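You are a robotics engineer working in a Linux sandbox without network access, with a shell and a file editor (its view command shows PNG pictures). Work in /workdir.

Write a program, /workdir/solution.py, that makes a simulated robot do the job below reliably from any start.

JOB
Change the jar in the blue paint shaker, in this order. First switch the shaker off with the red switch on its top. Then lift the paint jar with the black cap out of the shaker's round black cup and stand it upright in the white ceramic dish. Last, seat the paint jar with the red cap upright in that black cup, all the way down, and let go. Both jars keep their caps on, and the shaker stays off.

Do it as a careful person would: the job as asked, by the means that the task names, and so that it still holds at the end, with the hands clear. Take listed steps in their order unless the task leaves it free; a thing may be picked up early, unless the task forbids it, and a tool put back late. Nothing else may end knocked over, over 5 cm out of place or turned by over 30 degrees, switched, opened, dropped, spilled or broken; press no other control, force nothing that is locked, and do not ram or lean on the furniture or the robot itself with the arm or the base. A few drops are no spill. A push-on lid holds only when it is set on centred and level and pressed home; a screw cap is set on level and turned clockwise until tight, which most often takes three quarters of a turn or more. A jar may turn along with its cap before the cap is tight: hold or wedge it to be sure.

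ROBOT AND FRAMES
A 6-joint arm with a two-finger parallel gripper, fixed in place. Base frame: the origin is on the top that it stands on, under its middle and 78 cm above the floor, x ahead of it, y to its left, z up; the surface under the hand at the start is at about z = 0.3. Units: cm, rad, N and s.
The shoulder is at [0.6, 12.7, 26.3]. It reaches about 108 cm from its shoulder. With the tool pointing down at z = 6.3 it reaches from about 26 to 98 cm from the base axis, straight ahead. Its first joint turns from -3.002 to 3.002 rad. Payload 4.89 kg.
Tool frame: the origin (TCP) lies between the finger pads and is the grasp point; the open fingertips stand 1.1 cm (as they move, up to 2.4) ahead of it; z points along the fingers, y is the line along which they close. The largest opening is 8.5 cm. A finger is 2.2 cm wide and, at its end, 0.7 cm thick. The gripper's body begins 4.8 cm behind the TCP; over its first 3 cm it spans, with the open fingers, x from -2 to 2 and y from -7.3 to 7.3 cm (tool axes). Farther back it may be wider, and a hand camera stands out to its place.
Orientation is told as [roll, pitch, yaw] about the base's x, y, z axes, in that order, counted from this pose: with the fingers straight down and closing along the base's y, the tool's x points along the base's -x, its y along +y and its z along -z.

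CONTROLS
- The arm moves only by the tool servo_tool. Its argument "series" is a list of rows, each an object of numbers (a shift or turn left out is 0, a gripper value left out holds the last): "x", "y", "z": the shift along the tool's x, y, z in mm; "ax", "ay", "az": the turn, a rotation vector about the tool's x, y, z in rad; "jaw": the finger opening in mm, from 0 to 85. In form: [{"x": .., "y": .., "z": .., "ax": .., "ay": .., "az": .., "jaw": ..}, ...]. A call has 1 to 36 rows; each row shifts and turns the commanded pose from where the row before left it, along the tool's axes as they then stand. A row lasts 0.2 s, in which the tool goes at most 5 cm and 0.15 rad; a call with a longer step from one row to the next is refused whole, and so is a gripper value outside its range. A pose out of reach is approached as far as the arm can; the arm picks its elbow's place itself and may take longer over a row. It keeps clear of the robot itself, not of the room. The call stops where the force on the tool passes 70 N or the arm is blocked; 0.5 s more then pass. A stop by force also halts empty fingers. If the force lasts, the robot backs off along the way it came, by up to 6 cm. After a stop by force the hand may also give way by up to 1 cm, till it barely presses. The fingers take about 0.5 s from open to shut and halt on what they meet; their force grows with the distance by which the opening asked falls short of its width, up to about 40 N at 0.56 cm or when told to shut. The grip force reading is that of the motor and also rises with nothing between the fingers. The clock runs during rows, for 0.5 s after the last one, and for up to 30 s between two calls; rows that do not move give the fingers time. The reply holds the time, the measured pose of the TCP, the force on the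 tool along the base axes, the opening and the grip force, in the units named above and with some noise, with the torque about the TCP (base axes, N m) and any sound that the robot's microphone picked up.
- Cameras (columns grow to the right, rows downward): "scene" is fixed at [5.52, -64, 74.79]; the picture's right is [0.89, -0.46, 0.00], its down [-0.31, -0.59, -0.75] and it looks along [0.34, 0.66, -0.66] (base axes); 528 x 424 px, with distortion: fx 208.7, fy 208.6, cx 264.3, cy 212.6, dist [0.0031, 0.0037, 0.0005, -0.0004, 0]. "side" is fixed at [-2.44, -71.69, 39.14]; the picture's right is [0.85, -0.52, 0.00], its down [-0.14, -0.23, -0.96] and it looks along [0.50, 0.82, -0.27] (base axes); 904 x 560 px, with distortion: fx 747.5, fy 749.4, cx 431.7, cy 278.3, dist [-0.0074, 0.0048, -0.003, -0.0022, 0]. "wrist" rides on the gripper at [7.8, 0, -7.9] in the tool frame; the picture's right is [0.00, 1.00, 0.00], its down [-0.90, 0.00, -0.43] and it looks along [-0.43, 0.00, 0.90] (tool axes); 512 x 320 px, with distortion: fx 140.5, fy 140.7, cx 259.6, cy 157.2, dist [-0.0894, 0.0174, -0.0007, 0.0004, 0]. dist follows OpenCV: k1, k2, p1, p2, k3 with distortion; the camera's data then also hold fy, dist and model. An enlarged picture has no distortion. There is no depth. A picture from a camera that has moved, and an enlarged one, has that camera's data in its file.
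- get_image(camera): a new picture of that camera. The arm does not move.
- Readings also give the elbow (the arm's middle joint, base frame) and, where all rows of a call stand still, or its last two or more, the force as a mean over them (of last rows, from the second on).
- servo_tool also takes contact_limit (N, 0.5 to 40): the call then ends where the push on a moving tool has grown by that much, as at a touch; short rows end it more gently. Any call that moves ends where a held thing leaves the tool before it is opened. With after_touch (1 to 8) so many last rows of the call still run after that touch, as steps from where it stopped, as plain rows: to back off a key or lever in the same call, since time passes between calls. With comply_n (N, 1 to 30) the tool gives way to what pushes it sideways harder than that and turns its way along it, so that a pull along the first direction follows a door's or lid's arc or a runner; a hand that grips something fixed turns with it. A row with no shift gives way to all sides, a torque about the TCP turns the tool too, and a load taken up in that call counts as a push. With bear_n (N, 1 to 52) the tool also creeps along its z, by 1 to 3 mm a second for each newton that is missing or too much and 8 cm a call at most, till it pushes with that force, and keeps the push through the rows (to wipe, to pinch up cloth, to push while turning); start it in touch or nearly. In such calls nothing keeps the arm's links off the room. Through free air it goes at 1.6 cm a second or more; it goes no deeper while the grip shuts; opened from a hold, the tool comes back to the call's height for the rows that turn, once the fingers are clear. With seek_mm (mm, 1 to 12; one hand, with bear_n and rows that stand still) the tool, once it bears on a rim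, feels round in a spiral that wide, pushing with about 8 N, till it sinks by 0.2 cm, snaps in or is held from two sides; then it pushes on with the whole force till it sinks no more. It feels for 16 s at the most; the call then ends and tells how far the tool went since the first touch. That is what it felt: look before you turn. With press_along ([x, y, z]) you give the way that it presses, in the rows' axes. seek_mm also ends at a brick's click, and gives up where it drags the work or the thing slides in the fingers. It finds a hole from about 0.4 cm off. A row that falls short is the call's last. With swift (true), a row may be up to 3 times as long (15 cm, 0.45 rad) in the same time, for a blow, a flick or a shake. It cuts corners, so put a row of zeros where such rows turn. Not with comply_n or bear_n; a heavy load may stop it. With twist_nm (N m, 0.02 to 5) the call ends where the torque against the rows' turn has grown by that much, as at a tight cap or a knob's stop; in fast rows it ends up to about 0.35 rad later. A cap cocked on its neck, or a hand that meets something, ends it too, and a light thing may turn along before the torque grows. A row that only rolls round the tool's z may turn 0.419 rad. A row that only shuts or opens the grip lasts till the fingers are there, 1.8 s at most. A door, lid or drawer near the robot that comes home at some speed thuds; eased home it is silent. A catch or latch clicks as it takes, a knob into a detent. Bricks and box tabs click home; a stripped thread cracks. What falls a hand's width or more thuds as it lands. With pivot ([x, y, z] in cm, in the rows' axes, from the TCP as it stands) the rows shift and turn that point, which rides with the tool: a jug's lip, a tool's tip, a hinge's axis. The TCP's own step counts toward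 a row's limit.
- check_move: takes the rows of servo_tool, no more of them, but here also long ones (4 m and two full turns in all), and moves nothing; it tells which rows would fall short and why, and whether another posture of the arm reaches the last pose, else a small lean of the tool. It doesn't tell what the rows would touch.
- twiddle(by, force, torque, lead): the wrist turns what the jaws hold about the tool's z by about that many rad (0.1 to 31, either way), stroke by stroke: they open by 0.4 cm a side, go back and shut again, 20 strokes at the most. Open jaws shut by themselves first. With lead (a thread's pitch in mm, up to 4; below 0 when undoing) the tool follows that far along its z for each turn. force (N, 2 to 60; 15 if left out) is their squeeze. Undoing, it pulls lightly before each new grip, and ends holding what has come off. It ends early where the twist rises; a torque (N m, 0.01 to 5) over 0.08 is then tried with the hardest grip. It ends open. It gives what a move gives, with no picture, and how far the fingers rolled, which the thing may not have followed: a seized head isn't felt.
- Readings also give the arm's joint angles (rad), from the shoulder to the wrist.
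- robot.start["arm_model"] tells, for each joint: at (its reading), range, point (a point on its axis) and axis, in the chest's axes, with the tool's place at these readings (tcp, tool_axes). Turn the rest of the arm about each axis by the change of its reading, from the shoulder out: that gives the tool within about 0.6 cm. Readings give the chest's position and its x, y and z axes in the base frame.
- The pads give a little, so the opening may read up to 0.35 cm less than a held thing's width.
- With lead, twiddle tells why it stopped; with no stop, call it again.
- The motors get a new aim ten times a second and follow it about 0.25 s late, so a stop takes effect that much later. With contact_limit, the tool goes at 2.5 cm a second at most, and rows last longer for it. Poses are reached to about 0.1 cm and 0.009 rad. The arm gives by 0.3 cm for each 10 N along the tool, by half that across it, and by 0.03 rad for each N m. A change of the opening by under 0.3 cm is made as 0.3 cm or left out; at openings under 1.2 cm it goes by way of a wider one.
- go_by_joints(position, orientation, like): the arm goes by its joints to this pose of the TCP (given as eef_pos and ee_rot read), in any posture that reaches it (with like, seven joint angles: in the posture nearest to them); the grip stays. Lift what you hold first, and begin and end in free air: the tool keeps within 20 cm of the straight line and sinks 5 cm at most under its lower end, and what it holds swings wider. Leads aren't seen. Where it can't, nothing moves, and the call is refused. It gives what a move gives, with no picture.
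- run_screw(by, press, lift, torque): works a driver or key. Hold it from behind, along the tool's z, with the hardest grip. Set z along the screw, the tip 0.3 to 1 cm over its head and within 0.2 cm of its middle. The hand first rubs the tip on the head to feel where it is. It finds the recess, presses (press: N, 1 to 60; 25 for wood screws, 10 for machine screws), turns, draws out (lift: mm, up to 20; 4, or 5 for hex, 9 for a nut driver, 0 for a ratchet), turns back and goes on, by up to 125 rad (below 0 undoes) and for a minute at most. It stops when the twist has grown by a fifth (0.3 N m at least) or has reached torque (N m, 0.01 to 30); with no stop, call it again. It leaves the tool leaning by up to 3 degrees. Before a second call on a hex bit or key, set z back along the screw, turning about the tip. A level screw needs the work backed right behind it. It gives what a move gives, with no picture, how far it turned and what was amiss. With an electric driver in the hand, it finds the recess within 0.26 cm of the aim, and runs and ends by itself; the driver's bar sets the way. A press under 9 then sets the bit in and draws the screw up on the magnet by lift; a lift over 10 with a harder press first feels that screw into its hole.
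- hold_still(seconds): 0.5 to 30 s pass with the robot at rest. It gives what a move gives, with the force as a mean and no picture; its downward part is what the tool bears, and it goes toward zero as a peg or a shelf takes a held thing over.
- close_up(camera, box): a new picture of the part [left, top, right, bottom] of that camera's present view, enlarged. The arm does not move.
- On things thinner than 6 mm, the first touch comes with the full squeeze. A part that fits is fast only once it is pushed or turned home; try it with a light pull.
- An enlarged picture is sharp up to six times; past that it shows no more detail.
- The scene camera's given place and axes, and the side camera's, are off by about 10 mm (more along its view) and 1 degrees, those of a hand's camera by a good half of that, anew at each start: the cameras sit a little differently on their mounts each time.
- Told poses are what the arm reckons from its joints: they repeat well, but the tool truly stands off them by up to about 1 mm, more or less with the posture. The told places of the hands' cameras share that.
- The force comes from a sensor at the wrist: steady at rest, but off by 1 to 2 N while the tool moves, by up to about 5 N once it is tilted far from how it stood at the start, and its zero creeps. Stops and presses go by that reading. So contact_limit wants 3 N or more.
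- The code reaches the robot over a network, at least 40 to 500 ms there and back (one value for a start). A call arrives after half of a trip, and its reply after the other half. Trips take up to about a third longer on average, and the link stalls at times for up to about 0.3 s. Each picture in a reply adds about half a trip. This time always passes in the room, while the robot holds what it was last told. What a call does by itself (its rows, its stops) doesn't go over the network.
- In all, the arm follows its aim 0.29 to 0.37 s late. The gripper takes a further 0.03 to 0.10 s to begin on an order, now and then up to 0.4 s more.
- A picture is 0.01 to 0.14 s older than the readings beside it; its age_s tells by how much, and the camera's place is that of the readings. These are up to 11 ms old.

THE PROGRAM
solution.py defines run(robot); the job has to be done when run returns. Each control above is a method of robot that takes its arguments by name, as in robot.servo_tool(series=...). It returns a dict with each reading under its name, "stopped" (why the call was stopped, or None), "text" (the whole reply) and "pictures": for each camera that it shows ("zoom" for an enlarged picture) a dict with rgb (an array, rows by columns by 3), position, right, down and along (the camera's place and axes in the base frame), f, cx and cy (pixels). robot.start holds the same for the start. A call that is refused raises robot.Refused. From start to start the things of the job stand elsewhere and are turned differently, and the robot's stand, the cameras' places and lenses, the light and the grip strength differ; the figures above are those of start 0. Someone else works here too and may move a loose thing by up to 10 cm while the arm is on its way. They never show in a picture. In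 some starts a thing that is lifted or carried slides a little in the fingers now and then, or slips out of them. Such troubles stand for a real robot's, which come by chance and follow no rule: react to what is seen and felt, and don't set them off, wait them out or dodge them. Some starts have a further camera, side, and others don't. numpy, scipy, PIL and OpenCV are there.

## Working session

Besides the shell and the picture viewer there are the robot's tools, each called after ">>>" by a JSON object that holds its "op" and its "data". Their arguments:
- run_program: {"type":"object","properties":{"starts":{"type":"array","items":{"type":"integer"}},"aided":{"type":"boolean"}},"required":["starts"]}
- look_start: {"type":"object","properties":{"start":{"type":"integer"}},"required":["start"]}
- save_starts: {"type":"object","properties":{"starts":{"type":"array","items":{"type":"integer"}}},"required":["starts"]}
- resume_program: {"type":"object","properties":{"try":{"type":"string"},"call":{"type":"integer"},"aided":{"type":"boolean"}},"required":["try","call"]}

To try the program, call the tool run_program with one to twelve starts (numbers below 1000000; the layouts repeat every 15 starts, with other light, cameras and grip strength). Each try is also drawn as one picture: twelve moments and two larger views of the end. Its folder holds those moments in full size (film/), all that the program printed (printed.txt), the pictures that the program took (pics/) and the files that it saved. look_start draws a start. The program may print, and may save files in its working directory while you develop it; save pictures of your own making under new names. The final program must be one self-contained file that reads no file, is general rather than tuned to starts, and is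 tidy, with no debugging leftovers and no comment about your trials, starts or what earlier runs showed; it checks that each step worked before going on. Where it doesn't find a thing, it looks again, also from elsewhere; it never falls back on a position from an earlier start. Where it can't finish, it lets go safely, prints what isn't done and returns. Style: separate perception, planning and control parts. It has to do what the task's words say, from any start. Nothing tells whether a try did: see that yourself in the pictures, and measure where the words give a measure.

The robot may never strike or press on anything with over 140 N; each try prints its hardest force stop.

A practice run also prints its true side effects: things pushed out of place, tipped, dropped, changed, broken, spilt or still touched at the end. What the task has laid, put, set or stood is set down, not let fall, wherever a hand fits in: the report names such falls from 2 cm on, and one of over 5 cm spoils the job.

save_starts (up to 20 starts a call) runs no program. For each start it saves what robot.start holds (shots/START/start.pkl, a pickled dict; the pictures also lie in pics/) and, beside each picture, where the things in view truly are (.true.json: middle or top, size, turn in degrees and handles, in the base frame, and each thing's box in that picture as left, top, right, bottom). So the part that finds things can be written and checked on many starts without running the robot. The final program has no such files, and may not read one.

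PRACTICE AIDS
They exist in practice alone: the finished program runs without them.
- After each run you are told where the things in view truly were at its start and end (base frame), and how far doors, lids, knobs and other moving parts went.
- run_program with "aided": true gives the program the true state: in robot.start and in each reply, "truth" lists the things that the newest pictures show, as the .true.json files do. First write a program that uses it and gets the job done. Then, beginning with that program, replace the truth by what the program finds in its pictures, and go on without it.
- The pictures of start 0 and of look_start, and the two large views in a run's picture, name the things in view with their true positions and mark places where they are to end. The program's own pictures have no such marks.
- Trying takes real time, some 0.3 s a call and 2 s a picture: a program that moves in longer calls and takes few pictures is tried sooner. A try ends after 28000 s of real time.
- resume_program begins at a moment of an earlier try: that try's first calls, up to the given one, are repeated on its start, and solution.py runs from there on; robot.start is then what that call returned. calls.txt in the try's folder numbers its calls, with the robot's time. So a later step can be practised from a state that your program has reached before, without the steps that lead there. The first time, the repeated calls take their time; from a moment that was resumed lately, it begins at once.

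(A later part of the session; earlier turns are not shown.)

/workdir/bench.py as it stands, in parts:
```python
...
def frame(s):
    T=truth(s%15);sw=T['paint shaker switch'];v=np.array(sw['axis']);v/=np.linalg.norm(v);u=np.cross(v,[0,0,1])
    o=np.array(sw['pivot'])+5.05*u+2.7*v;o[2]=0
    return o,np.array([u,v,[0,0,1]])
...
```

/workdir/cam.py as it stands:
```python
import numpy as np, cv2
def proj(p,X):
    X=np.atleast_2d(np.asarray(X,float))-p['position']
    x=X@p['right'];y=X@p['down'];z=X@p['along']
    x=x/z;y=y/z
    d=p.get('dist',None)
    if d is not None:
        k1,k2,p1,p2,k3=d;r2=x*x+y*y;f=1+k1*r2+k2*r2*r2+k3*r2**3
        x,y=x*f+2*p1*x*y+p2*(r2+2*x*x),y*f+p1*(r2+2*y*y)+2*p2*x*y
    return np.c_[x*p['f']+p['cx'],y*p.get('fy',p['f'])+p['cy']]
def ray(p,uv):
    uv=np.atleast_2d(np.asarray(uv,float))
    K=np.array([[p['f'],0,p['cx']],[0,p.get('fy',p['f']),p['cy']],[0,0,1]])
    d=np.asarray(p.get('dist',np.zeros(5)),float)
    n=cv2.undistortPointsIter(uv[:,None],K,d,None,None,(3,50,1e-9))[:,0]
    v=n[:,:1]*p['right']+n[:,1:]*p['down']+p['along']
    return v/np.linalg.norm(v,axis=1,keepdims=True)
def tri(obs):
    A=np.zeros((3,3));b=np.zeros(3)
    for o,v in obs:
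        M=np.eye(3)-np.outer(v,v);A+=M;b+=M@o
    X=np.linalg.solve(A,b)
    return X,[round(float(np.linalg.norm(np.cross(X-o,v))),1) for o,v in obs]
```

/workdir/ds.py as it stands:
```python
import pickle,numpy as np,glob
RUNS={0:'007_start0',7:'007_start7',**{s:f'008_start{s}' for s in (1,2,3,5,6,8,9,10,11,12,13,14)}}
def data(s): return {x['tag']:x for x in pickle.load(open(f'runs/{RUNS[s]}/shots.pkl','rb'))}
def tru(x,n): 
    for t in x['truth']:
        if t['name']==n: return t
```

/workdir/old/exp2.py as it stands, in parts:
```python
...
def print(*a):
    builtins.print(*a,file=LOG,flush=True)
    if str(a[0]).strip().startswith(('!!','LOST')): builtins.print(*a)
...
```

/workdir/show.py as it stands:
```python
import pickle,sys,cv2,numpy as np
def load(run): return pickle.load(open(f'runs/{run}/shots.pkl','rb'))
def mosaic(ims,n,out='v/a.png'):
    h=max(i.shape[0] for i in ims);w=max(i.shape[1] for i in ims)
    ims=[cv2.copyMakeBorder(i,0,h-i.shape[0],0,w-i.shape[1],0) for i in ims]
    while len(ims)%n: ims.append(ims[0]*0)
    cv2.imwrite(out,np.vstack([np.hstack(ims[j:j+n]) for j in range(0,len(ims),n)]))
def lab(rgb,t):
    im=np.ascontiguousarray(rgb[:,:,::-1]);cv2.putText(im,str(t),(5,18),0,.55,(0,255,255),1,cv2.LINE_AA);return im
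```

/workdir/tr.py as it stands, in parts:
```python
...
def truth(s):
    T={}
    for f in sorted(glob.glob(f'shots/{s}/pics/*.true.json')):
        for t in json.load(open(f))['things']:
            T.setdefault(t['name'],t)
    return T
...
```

```bash
cd /workdir && ls runs/040_start158/pics | grep png | sed -n '40,110p' | tr '\n' ' '; cat src/z_dev.py src/z_res.py src/z_drop.py mk.sh
```

```text
099_scene.png 100_zoom.png 101_zoom.png 102_zoom.png 104_wrist.png 105_zoom.png 106_side.png 107_zoom.png 108_zoom.png 115_wrist.png 117_wrist.png 119_wrist.png 122_zoom.png 124_zoom.png 126_zoom.png 135_wrist.png 138_wrist.png 140_wrist.png 142_wrist.png 144_wrist.png 147_wrist.png 149_wrist.png 151_wrist.png 153_wrist.png 156_wrist.png 158_wrist.png 160_wrist.png 162_zoom.png 165_zoom.png 167_zoom.png 176_wrist.png 178_wrist.png 180_wrist.png 182_wrist.png 184_wrist.png 187_wrist.png 189_wrist.png 191_wrist.png 193_wrist.png 195_wrist.png 198_wrist.png 200_wrist.png 202_zoom.png 204_zoom.png 206_zoom.png 215_wrist.png 217_wrist.png 219_wrist.png 221_wrist.png 223_wrist.png 225_wrist.png 228_wrist.png 230_wrist.png 232_wrist.png 234_wrist.png 236_wrist.png 238_wrist.png 241_zoom.png 243_zoom.png 245_zoom.png 255_wrist.png 257_wrist.png 259_wrist.png 261_wrist.png 264_wrist.png 266_wrist.png 268_wrist.png 270_wrist.png 272_wrist.png 274_wrist.png 277_wrist.png 

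# ---- development only: logging
import pickle as _pk, traceback as _tb, functools as _ft
_LOG = open('log.txt', 'w'); _SHOTS = []
def _fmt(x):
    if isinstance(x, Frame): return 'F(%.2f %.2f %.1f°)' % (*x.origin[:2], np.degrees(x.yaw))
    if isinstance(x, Pose): return 'P(%.2f %.2f %.2f y%.2f l%.2f)' % tuple(x.row())
    if isinstance(x, View): return 'V%d' % getattr(x, 'n', -1)
    if isinstance(x, np.ndarray): return np.array2string(x, precision=2, suppress_small=True, separator=' ').replace('\n', '') if x.size < 19 else 'arr'
    if isinstance(x, (tuple, list)): return '(' + ', '.join(map(_fmt, x[-4:])) + ')'
    if isinstance(x, (float, np.floating)): return '%.3g' % x
    if isinstance(x, (str, int, bool, np.bool_)) or x is None: return str(x)
    return '.'
def _log(*a): print(*a, file=_LOG, flush=True)
def _trace(f, name):
    @_ft.wraps(f)
    def g(*a, **k):
        r = f(*a, **k); _log('   ', name, *map(_fmt, a), '->', _fmt(r)); return r
    return g
def _enter(f, name):
    @_ft.wraps(f)
    def g(*a, **k):
        _log('#', name, *map(_fmt, a[1:])); return f(*a, **k)
    return g
for _n in [n for n in list(globals()) if n.startswith('fit_')] + ['blobs', 'circles']: globals()[_n] = _trace(globals()[_n], _n)
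for _n, _f in list(vars(Job).items()):
    if callable(_f) and not _n.startswith('_') and not isinstance(_f, staticmethod) and _n not in ('over_switch',): setattr(Job, _n, _enter(_f, _n))
_vi = View.__init__
def _vinit(self, picture, *a):
    _vi(self, picture, *a); self.n = picture.get('n', -1)
View.__init__ = _vinit
class _Proxy:
    def __init__(s, r): s.r = r; s.start = r.start; s.Refused = r.Refused; s.n = 0; s.last = r.start
    def __getattr__(s, name):
        def call(**k):
            if name == 'servo_tool' and '_meddle' in globals(): _meddle(s, k)
            r = getattr(s.r, name)(**k); s.n += 1
            if name in ('get_image', 'close_up'):
                p = list(r['pictures'].values())[0]; p['n'] = len(_SHOTS)
                _SHOTS.append(dict(tag=str(p['n']), cam=k['camera'], pic=dict(p, rgb=cv2.imencode('.png', p['rgb'])[1]), truth=r.get('truth'), read={a: b for a, b in s.last.items() if a not in ('pictures', 'arm_model', 'truth')}))
            else:
                s.last = r
                _log('  [%d]' % s.n, name[:5], len(k.get('series', '')), k.get('contact_limit', ''), 't', r['time'], r['eef_pos'], 'F', r['wrist_force'], 'op', r['opening'], r['grasp_force'], (r['stopped'] or '')[:90], r.get('heard', ''), r['text'][:600] if 'seek_mm' in k else '')
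            return r
        return call
_run = run
def run(robot):
    try: _run(_Proxy(robot))
    finally: _pk.dump(_SHOTS, open('shots.pkl', 'wb'))
_ti = Trouble.__init__
def _tinit(s, m): _ti(s, m); _log('!! TROUBLE', m)
Trouble.__init__ = _tinit
_fm = fit_mount
def fit_mount(*a):
    m = _fm(*a)
    if m is not None: _log('MOUNT', m.round(5).tolist())
    return m


# ---- development only: goes on from a resumed moment
import os as _os
def _run(robot):
    first = _pk.load(open('/workdir/shots/%d/start.pkl' % _START, 'rb'))
    now = robot.start
    robot.start = first
    job = Job(robot)
    job.arm.reading = now
    job.eyes.mounts['wrist'] = np.array(_MOUNT)
    job.seen.update(_SEEN); job.planner = Planner(first, job.seen['shaker'])
    _go(job)


# ---- development only: lets each jar fall once on its way, to practise the recovery
_pu, _count, _rng = Job.pick_up, {}, []
def _pick(self, colour):
    _pu(self, colour)
    if not _rng: _rng.append(np.random.default_rng(int(abs(self.start['pictures']['scene']['position'][0]) * 1000)))
    rng = _rng[0]
    _count[colour] = _count.get(colour, 0) + 1
    if _count[colour] > 1: return
    name = 'dish' if colour == 'black' else 'shaker'
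    route = self.planner.route(self.arm.pose, self.pose_over(name, self.seen[name]))
    k = int(len(route) * rng.uniform(0, 0.9 if colour == 'black' else 0.75)) + 1
    lean = rng.uniform(-0.5, 0.6)
    route = [Pose(p.place + 0.5 * UP, p.yaw, p.lean + (lean - p.lean) * (i + 1) / k) for i, p in enumerate(route[:k])]
    rows = self.arm._rows(route, 12, eased=True)
    rows[max(len(rows) - 4, 0)]['jaw'] = 40
    self.arm.holding = False
    self.arm._run(rows)
    self.arm.holding = True
    _log('DROPPED', colour, 'lean', lean, self.planner.shaker.from_base(self.arm.pose.place).round(1))
    self.arm.servo([{'jaw': 0}, {}, {}])
Job.pick_up = _pick
_fl = Job.find_loose
def _find(self, colour):
    try:
        jar = _fl(self, colour)
        if jar is None: _log('FOUND none')
        else: _log('FOUND', colour, jar.middle.round(2), 'tilt %.0f yaw %.0f' % (np.degrees(jar.tilt), np.degrees(jar.yaw)))
        return jar
    finally:
        for cam in ('wrist', 'scene'):
            self.arm.robot.get_image(camera=cam)
            T = {t['name']: t for t in _SHOTS[-1]['truth'] or []}
            if colour + ' paint jar' in T and colour + ' paint jar cap' in T:
                j, c = T[colour + ' paint jar'], T[colour + ' paint jar cap']
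                d = np.array(j['centre']) - c['centre']
                _log('TRUTH', colour, j['centre'], 'tilt', j.get('tilt'), 'yaw %.0f' % np.degrees(np.arctan2(d[1], d[0])), 'local', self.planner.shaker.from_base(np.array(j['centre'])).round(1)); break
Job.find_loose = _find
shared_blobs = _trace(shared_blobs, 'shared_blobs')
Planner.toppled_grip = _trace(Planner.toppled_grip, 'toppled_grip')
#!/bin/sh
cd /workdir; cat src/a_head.py src/b_see.py src/c_plan.py src/d_act.py > core.py
for x in "$@"; do :; done
cat core.py "$@" > solution.py; python -c "import ast;ast.parse(open('solution.py').read())"; wc -l core.py
```

```bash
cd /workdir && cat > t80.py <<'E'
import cv2,sys,glob,numpy as np
run=sys.argv[1]; ims=[]
for n in sys.argv[2:]:
    f=glob.glob(f'runs/{run}/pics/{int(n):03d}_*.png')[0]
    im=cv2.imread(f); s=420/im.shape[1]; im=cv2.resize(im,None,fx=s,fy=s,interpolation=cv2.INTER_AREA)
    c=np.zeros((340,420,3),np.uint8); c[:min(340,im.shape[0])]=im[:340]; cv2.putText(c,n,(4,16),0,0.6,(0,255,255),2); ims.append(c)
while len(ims)%3: ims.append(ims[0]*0)
cv2.imwrite('m.png',np.vstack([np.hstack(ims[i:i+3]) for i in range(0,len(ims),3)]))
E
python t80.py 040_start158 107 108 115 122 124 126 162 165 167; cat runs/040_start158/calls.txt | sed -n '80,95p'; cat dv.py t62.py | head -60
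```

```text
80 131.1 s get_image
81 131.5 s close_up
82 132.1 s close_up
83 132.6 s close_up
84 134.0 s servo_tool
85 134.2 s get_image
86 134.7 s close_up
87 135.3 s get_image
88 135.8 s close_up
89 136.4 s close_up
90 140.9 s servo_tool
91 143.6 s hold_still
92 145.5 s servo_tool
93 151.5 s servo_tool
94 151.7 s get_image
95 154.5 s servo_tool
exec(open('/workdir/core.py').read())
import pickle,re,time
from show import mosaic,lab
from ds import *
M=pickle.load(open('mounts.pkl','rb'))
np.set_printoptions(precision=2,suppress=True,linewidth=200,sign=' ')
def shots(run):
    S=pickle.load(open(f'runs/{run}/shots.pkl','rb'))
    for s in S: s['pic']['rgb']=cv2.imdecode(s['pic']['rgb'],1)
    P=[s['pic'] for s in S];m=np.zeros(6)
    L=open(f'runs/{run}/log.txt').read();k=re.search(r'MOUNT (.*)',L)
    if k: m=np.array(eval(k.group(1)))
    return S,[View(s['pic'],m if s['cam']=='wrist' else np.zeros(6)) for s in S]
def draw(v,curves=(),t='',g=1.,k=1.):
    im=lab((255*(v.rgb/255.)**g).astype(np.uint8),t)
    for C in curves:
        for p in v.project(np.atleast_2d(C)): cv2.circle(im,tuple(np.round(p).astype(int)),1,(0,255,255),-1)
    return im if k==1 else cv2.resize(im,None,fx=k,fy=k,interpolation=cv2.INTER_AREA)
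def trueframe(s):
    import bench
    o,R=bench.frame(s);return Frame(o,np.arctan2(R[0][1],R[0][0]))
from dv import *
import json
def pic(run,n):
    j=json.load(open(f'runs/{run}/pics/{n}_zoom.json'));j={k:np.array(v) if isinstance(v,list) else v for k,v in j.items()}
    j['rgb']=cv2.imread(f'runs/{run}/pics/{n}_zoom.png')[:,:,::-1];return j
def held_curves(v,top,axis):
    R=Rotation.align_vectors([axis],[UP])[0].as_matrix();A=v.facing(top)
    return [top+ring(CAP_RADIUS)@R.T]+[top+(ring(r,-1.2,1.2,20)-d*UP)@A.T@R.T for r,d in JAR_BANDS]
if __name__=='__main__':
    r='021_start105'
    P=[pic(r,n) for n in('014','018','021','025')]
    v=View(P[1]);spot=v.place+v.axes@np.r_[(v.size/2-v.middle)/v.focal,1]*1
    ray=spot-v.place;spot=v.place+ray*(0.2-v.place[2])/ray[2]
    m=fit_mount(P,spot);print(m.round(4).tolist())
    ims=[]
    v=View(pic(r,'098'),m)
    guess=np.array([76.37,22.86,13.94])+tool_axes(2.415,.253)@GRIP_POINT+.8*UP
    top,ax=fit_held_jar(v,guess,np.array([-.66,-.75,0]));print(guess,top,ax,'true',[76.1,23.1,12.25+1.69])
    ims.append(draw(v,held_curves(v,top,ax),'fail',.6,2))
    v=View(pic(r,'099'),m);c=fit_cup(v,np.array([75.7,23.4,7.7]));print(c,'true 75.9,23.5')
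    ims.append(draw(v,[c+ring(2.33),c+ring(1.95)],'cup',.6,2))
    S,V=shots('022_start105');v=V[41];top,ax=fit_held_jar(v,np.array([76.02,23.31,13.67]),np.array([-.66,-.75,0]));print(top,ax,[t for t in S[41]['truth'] if 'red' in t['name']])
    ims.append(draw(v,held_curves(v,top,ax),'022',.6,2))
    v=V[42];c=fit_cup(v,np.array([75.7,23.4,7.7]));print(c)
    ims.append(draw(v,[c+ring(2.33),c+ring(1.95)],'cup',.6,2))
    mosaic(ims,2)
```

View /workdir/m.png

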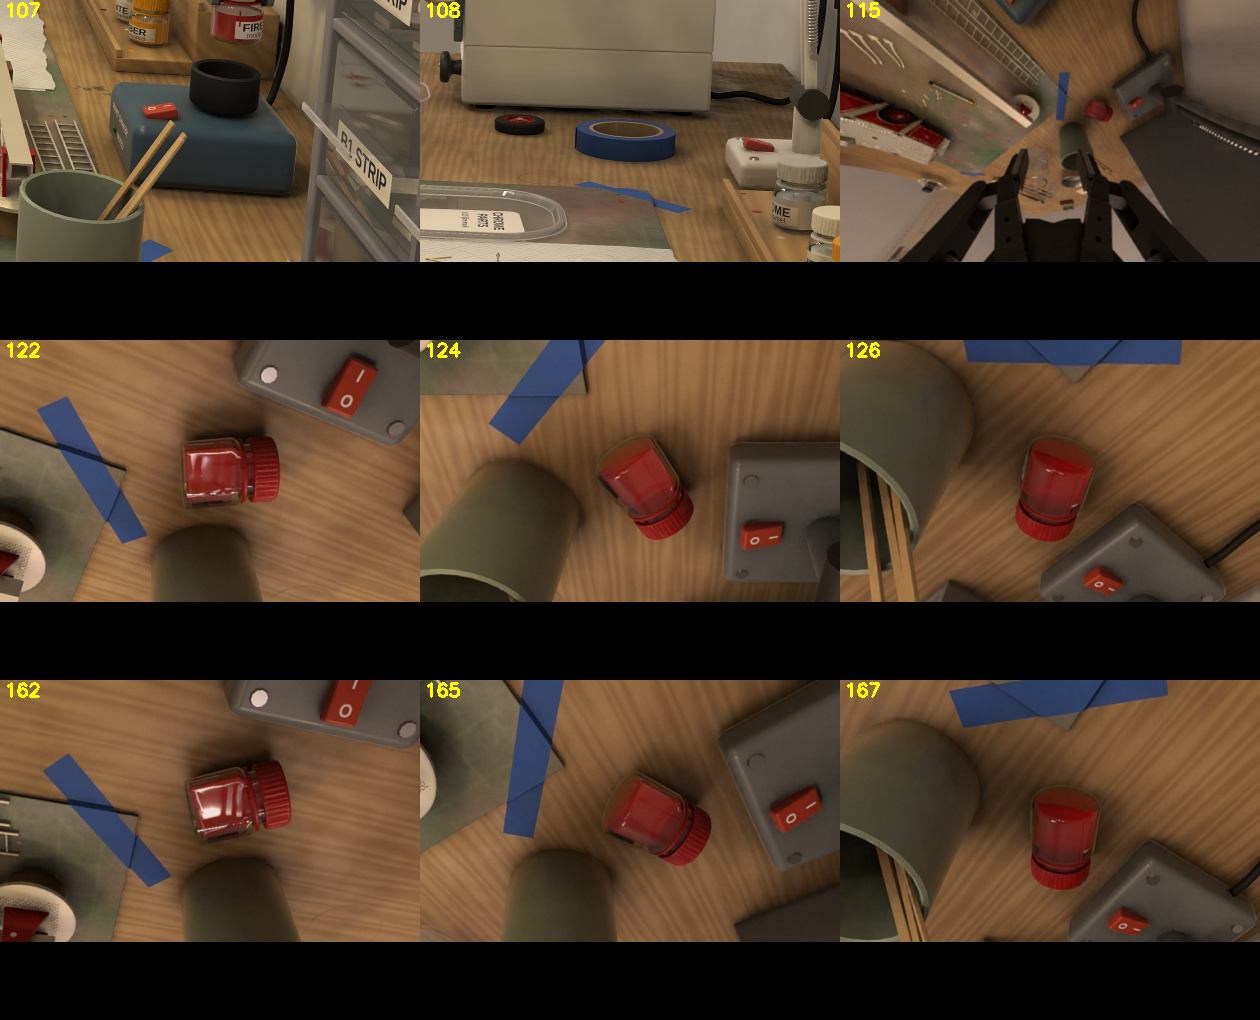

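```bash
cd /workdir && cat src/z_r105.py src/z_r105c.py; cat bench.py | head -40; ls shots | tr '\n' ' '; cat ds.py show.py | head -60
```

```text
_START, _MOUNT = 105, [-0.2244, -0.042, -0.6777, 0.0004, -0.0002, 0.0036]
_SEEN = {'shaker': Frame([75.68, 23.45, 0], np.radians(44.4)), 'dish': Frame([36.6, -21.7, .4]), 'black jar': Frame([36.3, -21.6, 5.2])}
def _go(job):
    job.leave('red', np.array([76.3, 23.0, 10.4]))
    top = job.eyes.cap('red', np.array([76.3, 23.0, 10.4])); print('tilt', job.eyes.tilt(top))
    try: job.check_stands("red", job.cup() - CUP_DEPTH * UP, 0.5)
    except Trouble as t: print(t)
    job.back_off()
    print(job.attempt('seat', job.seat_red_jar), job.attempt('off', job.leave_it_off))
_START, _MOUNT = 105, [-0.2244, -0.042, -0.6777, 0.0004, -0.0002, 0.0036]
_SEEN = {'shaker': Frame([75.68, 23.45, 0], np.radians(44.4)), 'dish': Frame([36.6, -21.7, .4]), 'black jar': Frame([36.3, -21.6, 5.2])}
def _truth(job):
    T = {t['name']: t for t in job.arm.robot.get_image(camera='wrist')['truth']}
    j = T['red paint jar']; return j['centre'], j['tilt'], T['shaker well']['top'][:2], T.get('paint shaker', {}).get('centre')
def _go(job):
    arm = job.arm
    job.carried, arm.holding, job.taken_at = 'red', True, arm.pose
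    job.approach('shaker'); F = Frame(np.zeros(3), arm.pose.yaw)
    for mode in ('force', 'comply', 'hard'):
      for b in ([0.33, 0, 0], [-0.33, 0, 0], [0, 0.33, 0], [0, -0.33, 0], [.35, .35, 0]):
        job.bring_foot(job.cup() + 0.9 * UP)
        floor, foot = job.line_up(F.to_base(b)); before = arm.pose
        aim = before.shifted((floor - 0.8 - foot[2]) * UP); note = ''
        try:
          if mode == 'hard': arm.feel([aim], 11, 1.2)
          if mode == 'comply': arm._run(arm._rows([aim], 1.2, False), contact_limit=8, comply_n=2); note = arm.reading['stopped']
          if mode == 'force':
            arm.wait(0.5); f0 = np.array(arm.reading['wrist_force'])
            arm.feel([aim], 5, 1.2); f1 = np.array(arm.reading['wrist_force']) - f0
            arm.wait(0.5); f2 = np.array(arm.reading['wrist_force']) - f0; z = arm.pose.place[2]
            arm.servo([{}] * 5, bear_n=6, press_along=[float(p) for p in -UP @ arm.axes]); f3 = np.array(arm.reading.get('mean force', [0, 0, 0])); f4 = np.array(arm.reading['wrist_force']) - f0
            note = 'stop %s wait %s bear mean %s now %s sank %.2f' % (F.from_base(f1).round(1), F.from_base(f2).round(1), F.from_base(f3).round(1), F.from_base(f4).round(1), z - arm.pose.place[2])
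        except arm.robot.Refused as e: note = str(e)
        print(mode, b, 'short %.2f' % ((foot + arm.pose.place - before.place)[2] - floor), 'side', F.from_base(arm.pose.place - before.place)[:2].round(2), _truth(job), note)
        arm.creep(arm.pose.shifted(2.8 * UP))
from tr import *
from cam import *
def frame(s):
    T=truth(s%15);sw=T['paint shaker switch'];v=np.array(sw['axis']);v/=np.linalg.norm(v);u=np.cross(v,[0,0,1])
    o=np.array(sw['pivot'])+5.05*u+2.7*v;o[2]=0
    return o,np.array([u,v,[0,0,1]])
def tb(obs,cam='scene'):
    L=[]
    for s,uv in obs.items():
        o,R=frame(s);p=start(s)['pictures'][cam]
        L.append((R@(p['position']-o),R@ray(p,uv)[0]))
    X,r=tri(L);return X.round(1),r
if __name__=='__main__':
    print('shade',tb({0:(285,104),2:(260,70),3:(320,46),4:(167,96),6:(245,65),10:(310,152),12:(158,71),13:(342,86)}))
    print('top',tb({0:(293,74),2:(266,42),4:(100,43),6:(252,28),10:(350,103),12:(157,23),13:(356,52)}))
    print('elbow',tb({0:(362,109),3:(458,71),4:(44,87),10:(427,380),12:(263,76),13:(444,99)}))
    for s in range(15):
        o,R=frame(s);T=truth(s)
        print(s,'base',(R@(np.array([6,0,0])-o)).round(1),'tcp',(R@(start(s)['eef_pos']-o)).round(1),'dish',(R@(T['thinner dish']['centre']-o)).round(1),'red',(R@(T['red paint jar']['centre']-o)).round(1),'well',(R@(T['shaker well']['top']-o)).round(2))
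    seen={}
    for s in range(15):
        o,R=frame(s)
        for n,t in truth(s).items():
            if n not in seen and 'centre' in t: seen[n]=1;print(n,(R@(t['centre']-o)).round(1),t.get('size'),t.get('foot_top_z'))
0 1 10 105 11 12 13 14 15 16 17 18 19 2 20 21 22 23 24 25 26 27 28 29 3 30 31 32 33 34 35 36 37 38 39 4 40 41 42 43 44 45 46 47 48 49 5 50 51 52 53 54 55 56 57 58 59 6 60 61 62 63 64 65 66 67 68 69 7 70 71 72 73 74 75 76 77 78 79 8 80 81 82 83 84 85 86 87 88 89 9 import pickle,numpy as np,glob
RUNS={0:'007_start0',7:'007_start7',**{s:f'008_start{s}' for s in (1,2,3,5,6,8,9,10,11,12,13,14)}}
def data(s): return {x['tag']:x for x in pickle.load(open(f'runs/{RUNS[s]}/shots.pkl','rb'))}
def tru(x,n): 
    for t in x['truth']:
        if t['name']==n: return t
import pickle,sys,cv2,numpy as np
def load(run): return pickle.load(open(f'runs/{run}/shots.pkl','rb'))
def mosaic(ims,n,out='v/a.png'):
    h=max(i.shape[0] for i in ims);w=max(i.shape[1] for i in ims)
    ims=[cv2.copyMakeBorder(i,0,h-i.shape[0],0,w-i.shape[1],0) for i in ims]
    while len(ims)%n: ims.append(ims[0]*0)
    cv2.imwrite(out,np.vstack([np.hstack(ims[j:j+n]) for j in range(0,len(ims),n)]))
def lab(rgb,t):
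    im=np.ascontiguousarray(rgb[:,:,::-1]);cv2.putText(im,str(t),(5,18),0,.55,(0,255,255),1,cv2.LINE_AA);return im
```

>>> {"op": "save_starts", "data": {"starts": [158]}}

```text
shots/158: start.pkl, pics/000_scene.true.json, pics/000_wrist.true.json, pics/000_side.true.json
```

```bash
cd /workdir && cat > t81.py <<'E'
from bench import *
import collections
np.set_printoptions(precision=1,suppress=True,linewidth=200)
D=collections.defaultdict(list)
for s in range(15):
    o,R=frame(s)
    for n,t in truth(s).items():
        if 'centre' in t: D[n].append((R@(t['centre']-o),t.get('size'),t.get('yaw')))
for n,L in D.items():
    P=np.array([l[0] for l in L]);print(n,len(L),P.mean(0),np.ptp(P,axis=0),L[0][1])
o,R=frame(158);print(o,np.degrees(np.arctan2(R[0][1],R[0][0])),R@(np.array([87,3,1.8])-o))
E
python t81.py; cat tr.py
```

```text
paint shaker switch 15 [-5.  -2.7  5.1] [0. 0. 0.] None
black paint jar 15 [-0.  -0.1  7.8] [0.7 0.6 0. ] [3.5, 3.5, 4.4]
thinner dish 15 [-70.3  -7.    1.2] [16.5 38.3  0.1] [10.0, 9.8, 2.5]
red paint jar 15 [-43.1 -12.    2.5] [0.1 0.1 0. ] [3.5, 3.5, 4.4]
yellow paint jar cap 3 [-0.2 25.1  5.6] [0.  0.1 0. ] [3.3, 3.3, 1.2]
white paint jar cap 4 [-0.2 31.7  5.6] [0. 0. 0.] [3.3, 3.3, 1.2]
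paint shaker plug 2 [ 9.3 13.  15. ] [0.1 0.1 0. ] [3.6, 4.0, 4.3]
magnifier head 6 [-39.8  48.8  47.4] [0. 0. 0.] None
cement jar cap 2 [ 6.6 38.  11.3] [0. 0. 0.] [3.3, 3.3, 1.2]
chrome bumper 7 [-19.9  26.6   1.7] [0. 0. 0.] [3.7, 9.6, 2.5]
yellow paint jar 2 [-0.2 25.1  3.6] [0.  0.1 0. ] [3.5, 3.5, 4.4]
paper towel 6 [-20.7  27.1   0.4] [2.  1.  0.1] None
white paint jar 1 [-0.2 31.7  3.6] [0. 0. 0.] [3.5, 3.5, 4.4]
cement jar 1 [ 6.6 38.   8.9] [0. 0. 0.] [4.2, 4.2, 5.3]
boom extension 7 [-16.    2.5   5. ] [0. 0. 0.] None
boom 7 [-16.   -1.9   4.9] [0. 0. 0.] None
pin drill 4 [-24.4  -1.8   0.7] [0.1 0.1 0. ] [9.2, 2.7, 0.7]
putty stick 2 [-32.4   3.5   0.5] [0. 0. 0.] [3.4, 1.0, 0.3]
cocktail stick 3 [-32.9  -3.3   0.4] [0. 0. 0.] [5.0, 4.2, 0.2]
red paint jar cap 7 [-43.1 -12.    4.5] [0.1 0.1 0. ] [3.3, 3.3, 1.2]
rear left wheel 8 [-44.2   4.5   2.5] [0. 0. 0.] None
model fire axe 5 [-25.9   9.6   0.4] [2.6 3.2 0. ] [2.3, 3.2, 0.2]
wooden block 4 [-16.    8.    2.3] [0. 0. 0.] [2.2, 3.0, 4.0]
rinsing jar 2 [-26.  -25.    4.3] [0. 0. 0.] [6.4, 6.4, 8.6]
stirring stick 1 [-12.5 -23.8   6.8] [0. 0. 0.] [0.6, 0.2, 13.5]
boom turntable 3 [-16.  -12.5   3. ] [0. 0. 0.] [5.8, 5.8, 5.0]
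brush pot 1 [-14.  -25.    4.3] [0. 0. 0.] [6.6, 6.6, 8.5]
wooden stand 1 [-16.  -12.5   1.4] [0. 0. 0.] [4.0, 4.0, 2.2]
mixing cup 3 [-38.1 -35.    2.1] [0. 0. 0.] [4.4, 4.3, 4.2]
styrene strip 1 [  0.5 -38.1  23.2] [0. 0. 0.] [1.6, 11.0, 0.3]
boom rest 8 [-41.2  27.4   7.5] [0.1 0.  0. ] [0.3, 4.2, 2.7]
model fire truck 7 [-41.   17.    4.4] [0.  0.1 0. ] [45.2, 10.1, 6.6]
truck cab 5 [-41.4  34.8   6.1] [0. 0. 0.] [11.1, 9.9, 7.6]
front left wheel 1 [-45.5  32.4   2.5] [0. 0. 0.] None
headlight bezel 4 [-22.1  18.7   0.6] [1.2 2.2 0. ] [1.5, 0.8, 0.4]
wax tin 4 [-49.6 -26.    0.8] [0.1 0.  0. ] [5.2, 5.2, 1.5]
thinner bottle cap 1 [ 6.5 48.9 15.3] [0. 0. 0.] [3.0, 3.0, 1.2]
tub lid 1 [-25.2  47.4   0.7] [0. 0. 0.] [13.2, 18.8, 0.7]
silver paint jar cap 1 [-0.2 44.8  5.6] [0. 0. 0.] [3.3, 3.3, 1.2]
silver paint jar 1 [-0.2 44.8  3.6] [0. 0. 0.] [3.5, 3.5, 4.4]
black paint jar cap 1 [-0.2 -0.2  9.8] [0. 0. 0.] [3.3, 3.3, 1.2]
rear right wheel 1 [-37.3   4.7   2.5] [0. 0. 0.] None
ladder bracket 2 [-28.7  19.8   0.5] [0.2 2.3 0. ] [0.2, 1.8, 2.7]
front right wheel 1 [-37.1  32.6   2.5] [0. 0. 0.] None
[75.7 23.4  0. ] 45.0 [ -6.4 -22.4   1.8]
import json,pickle,glob,numpy as np
def truth(s):
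    T={}
    for f in sorted(glob.glob(f'shots/{s}/pics/*.true.json')):
        for t in json.load(open(f))['things']:
            T.setdefault(t['name'],t)
    return T
def start(s): return pickle.load(open(f'shots/{s}/start.pkl','rb'))
```

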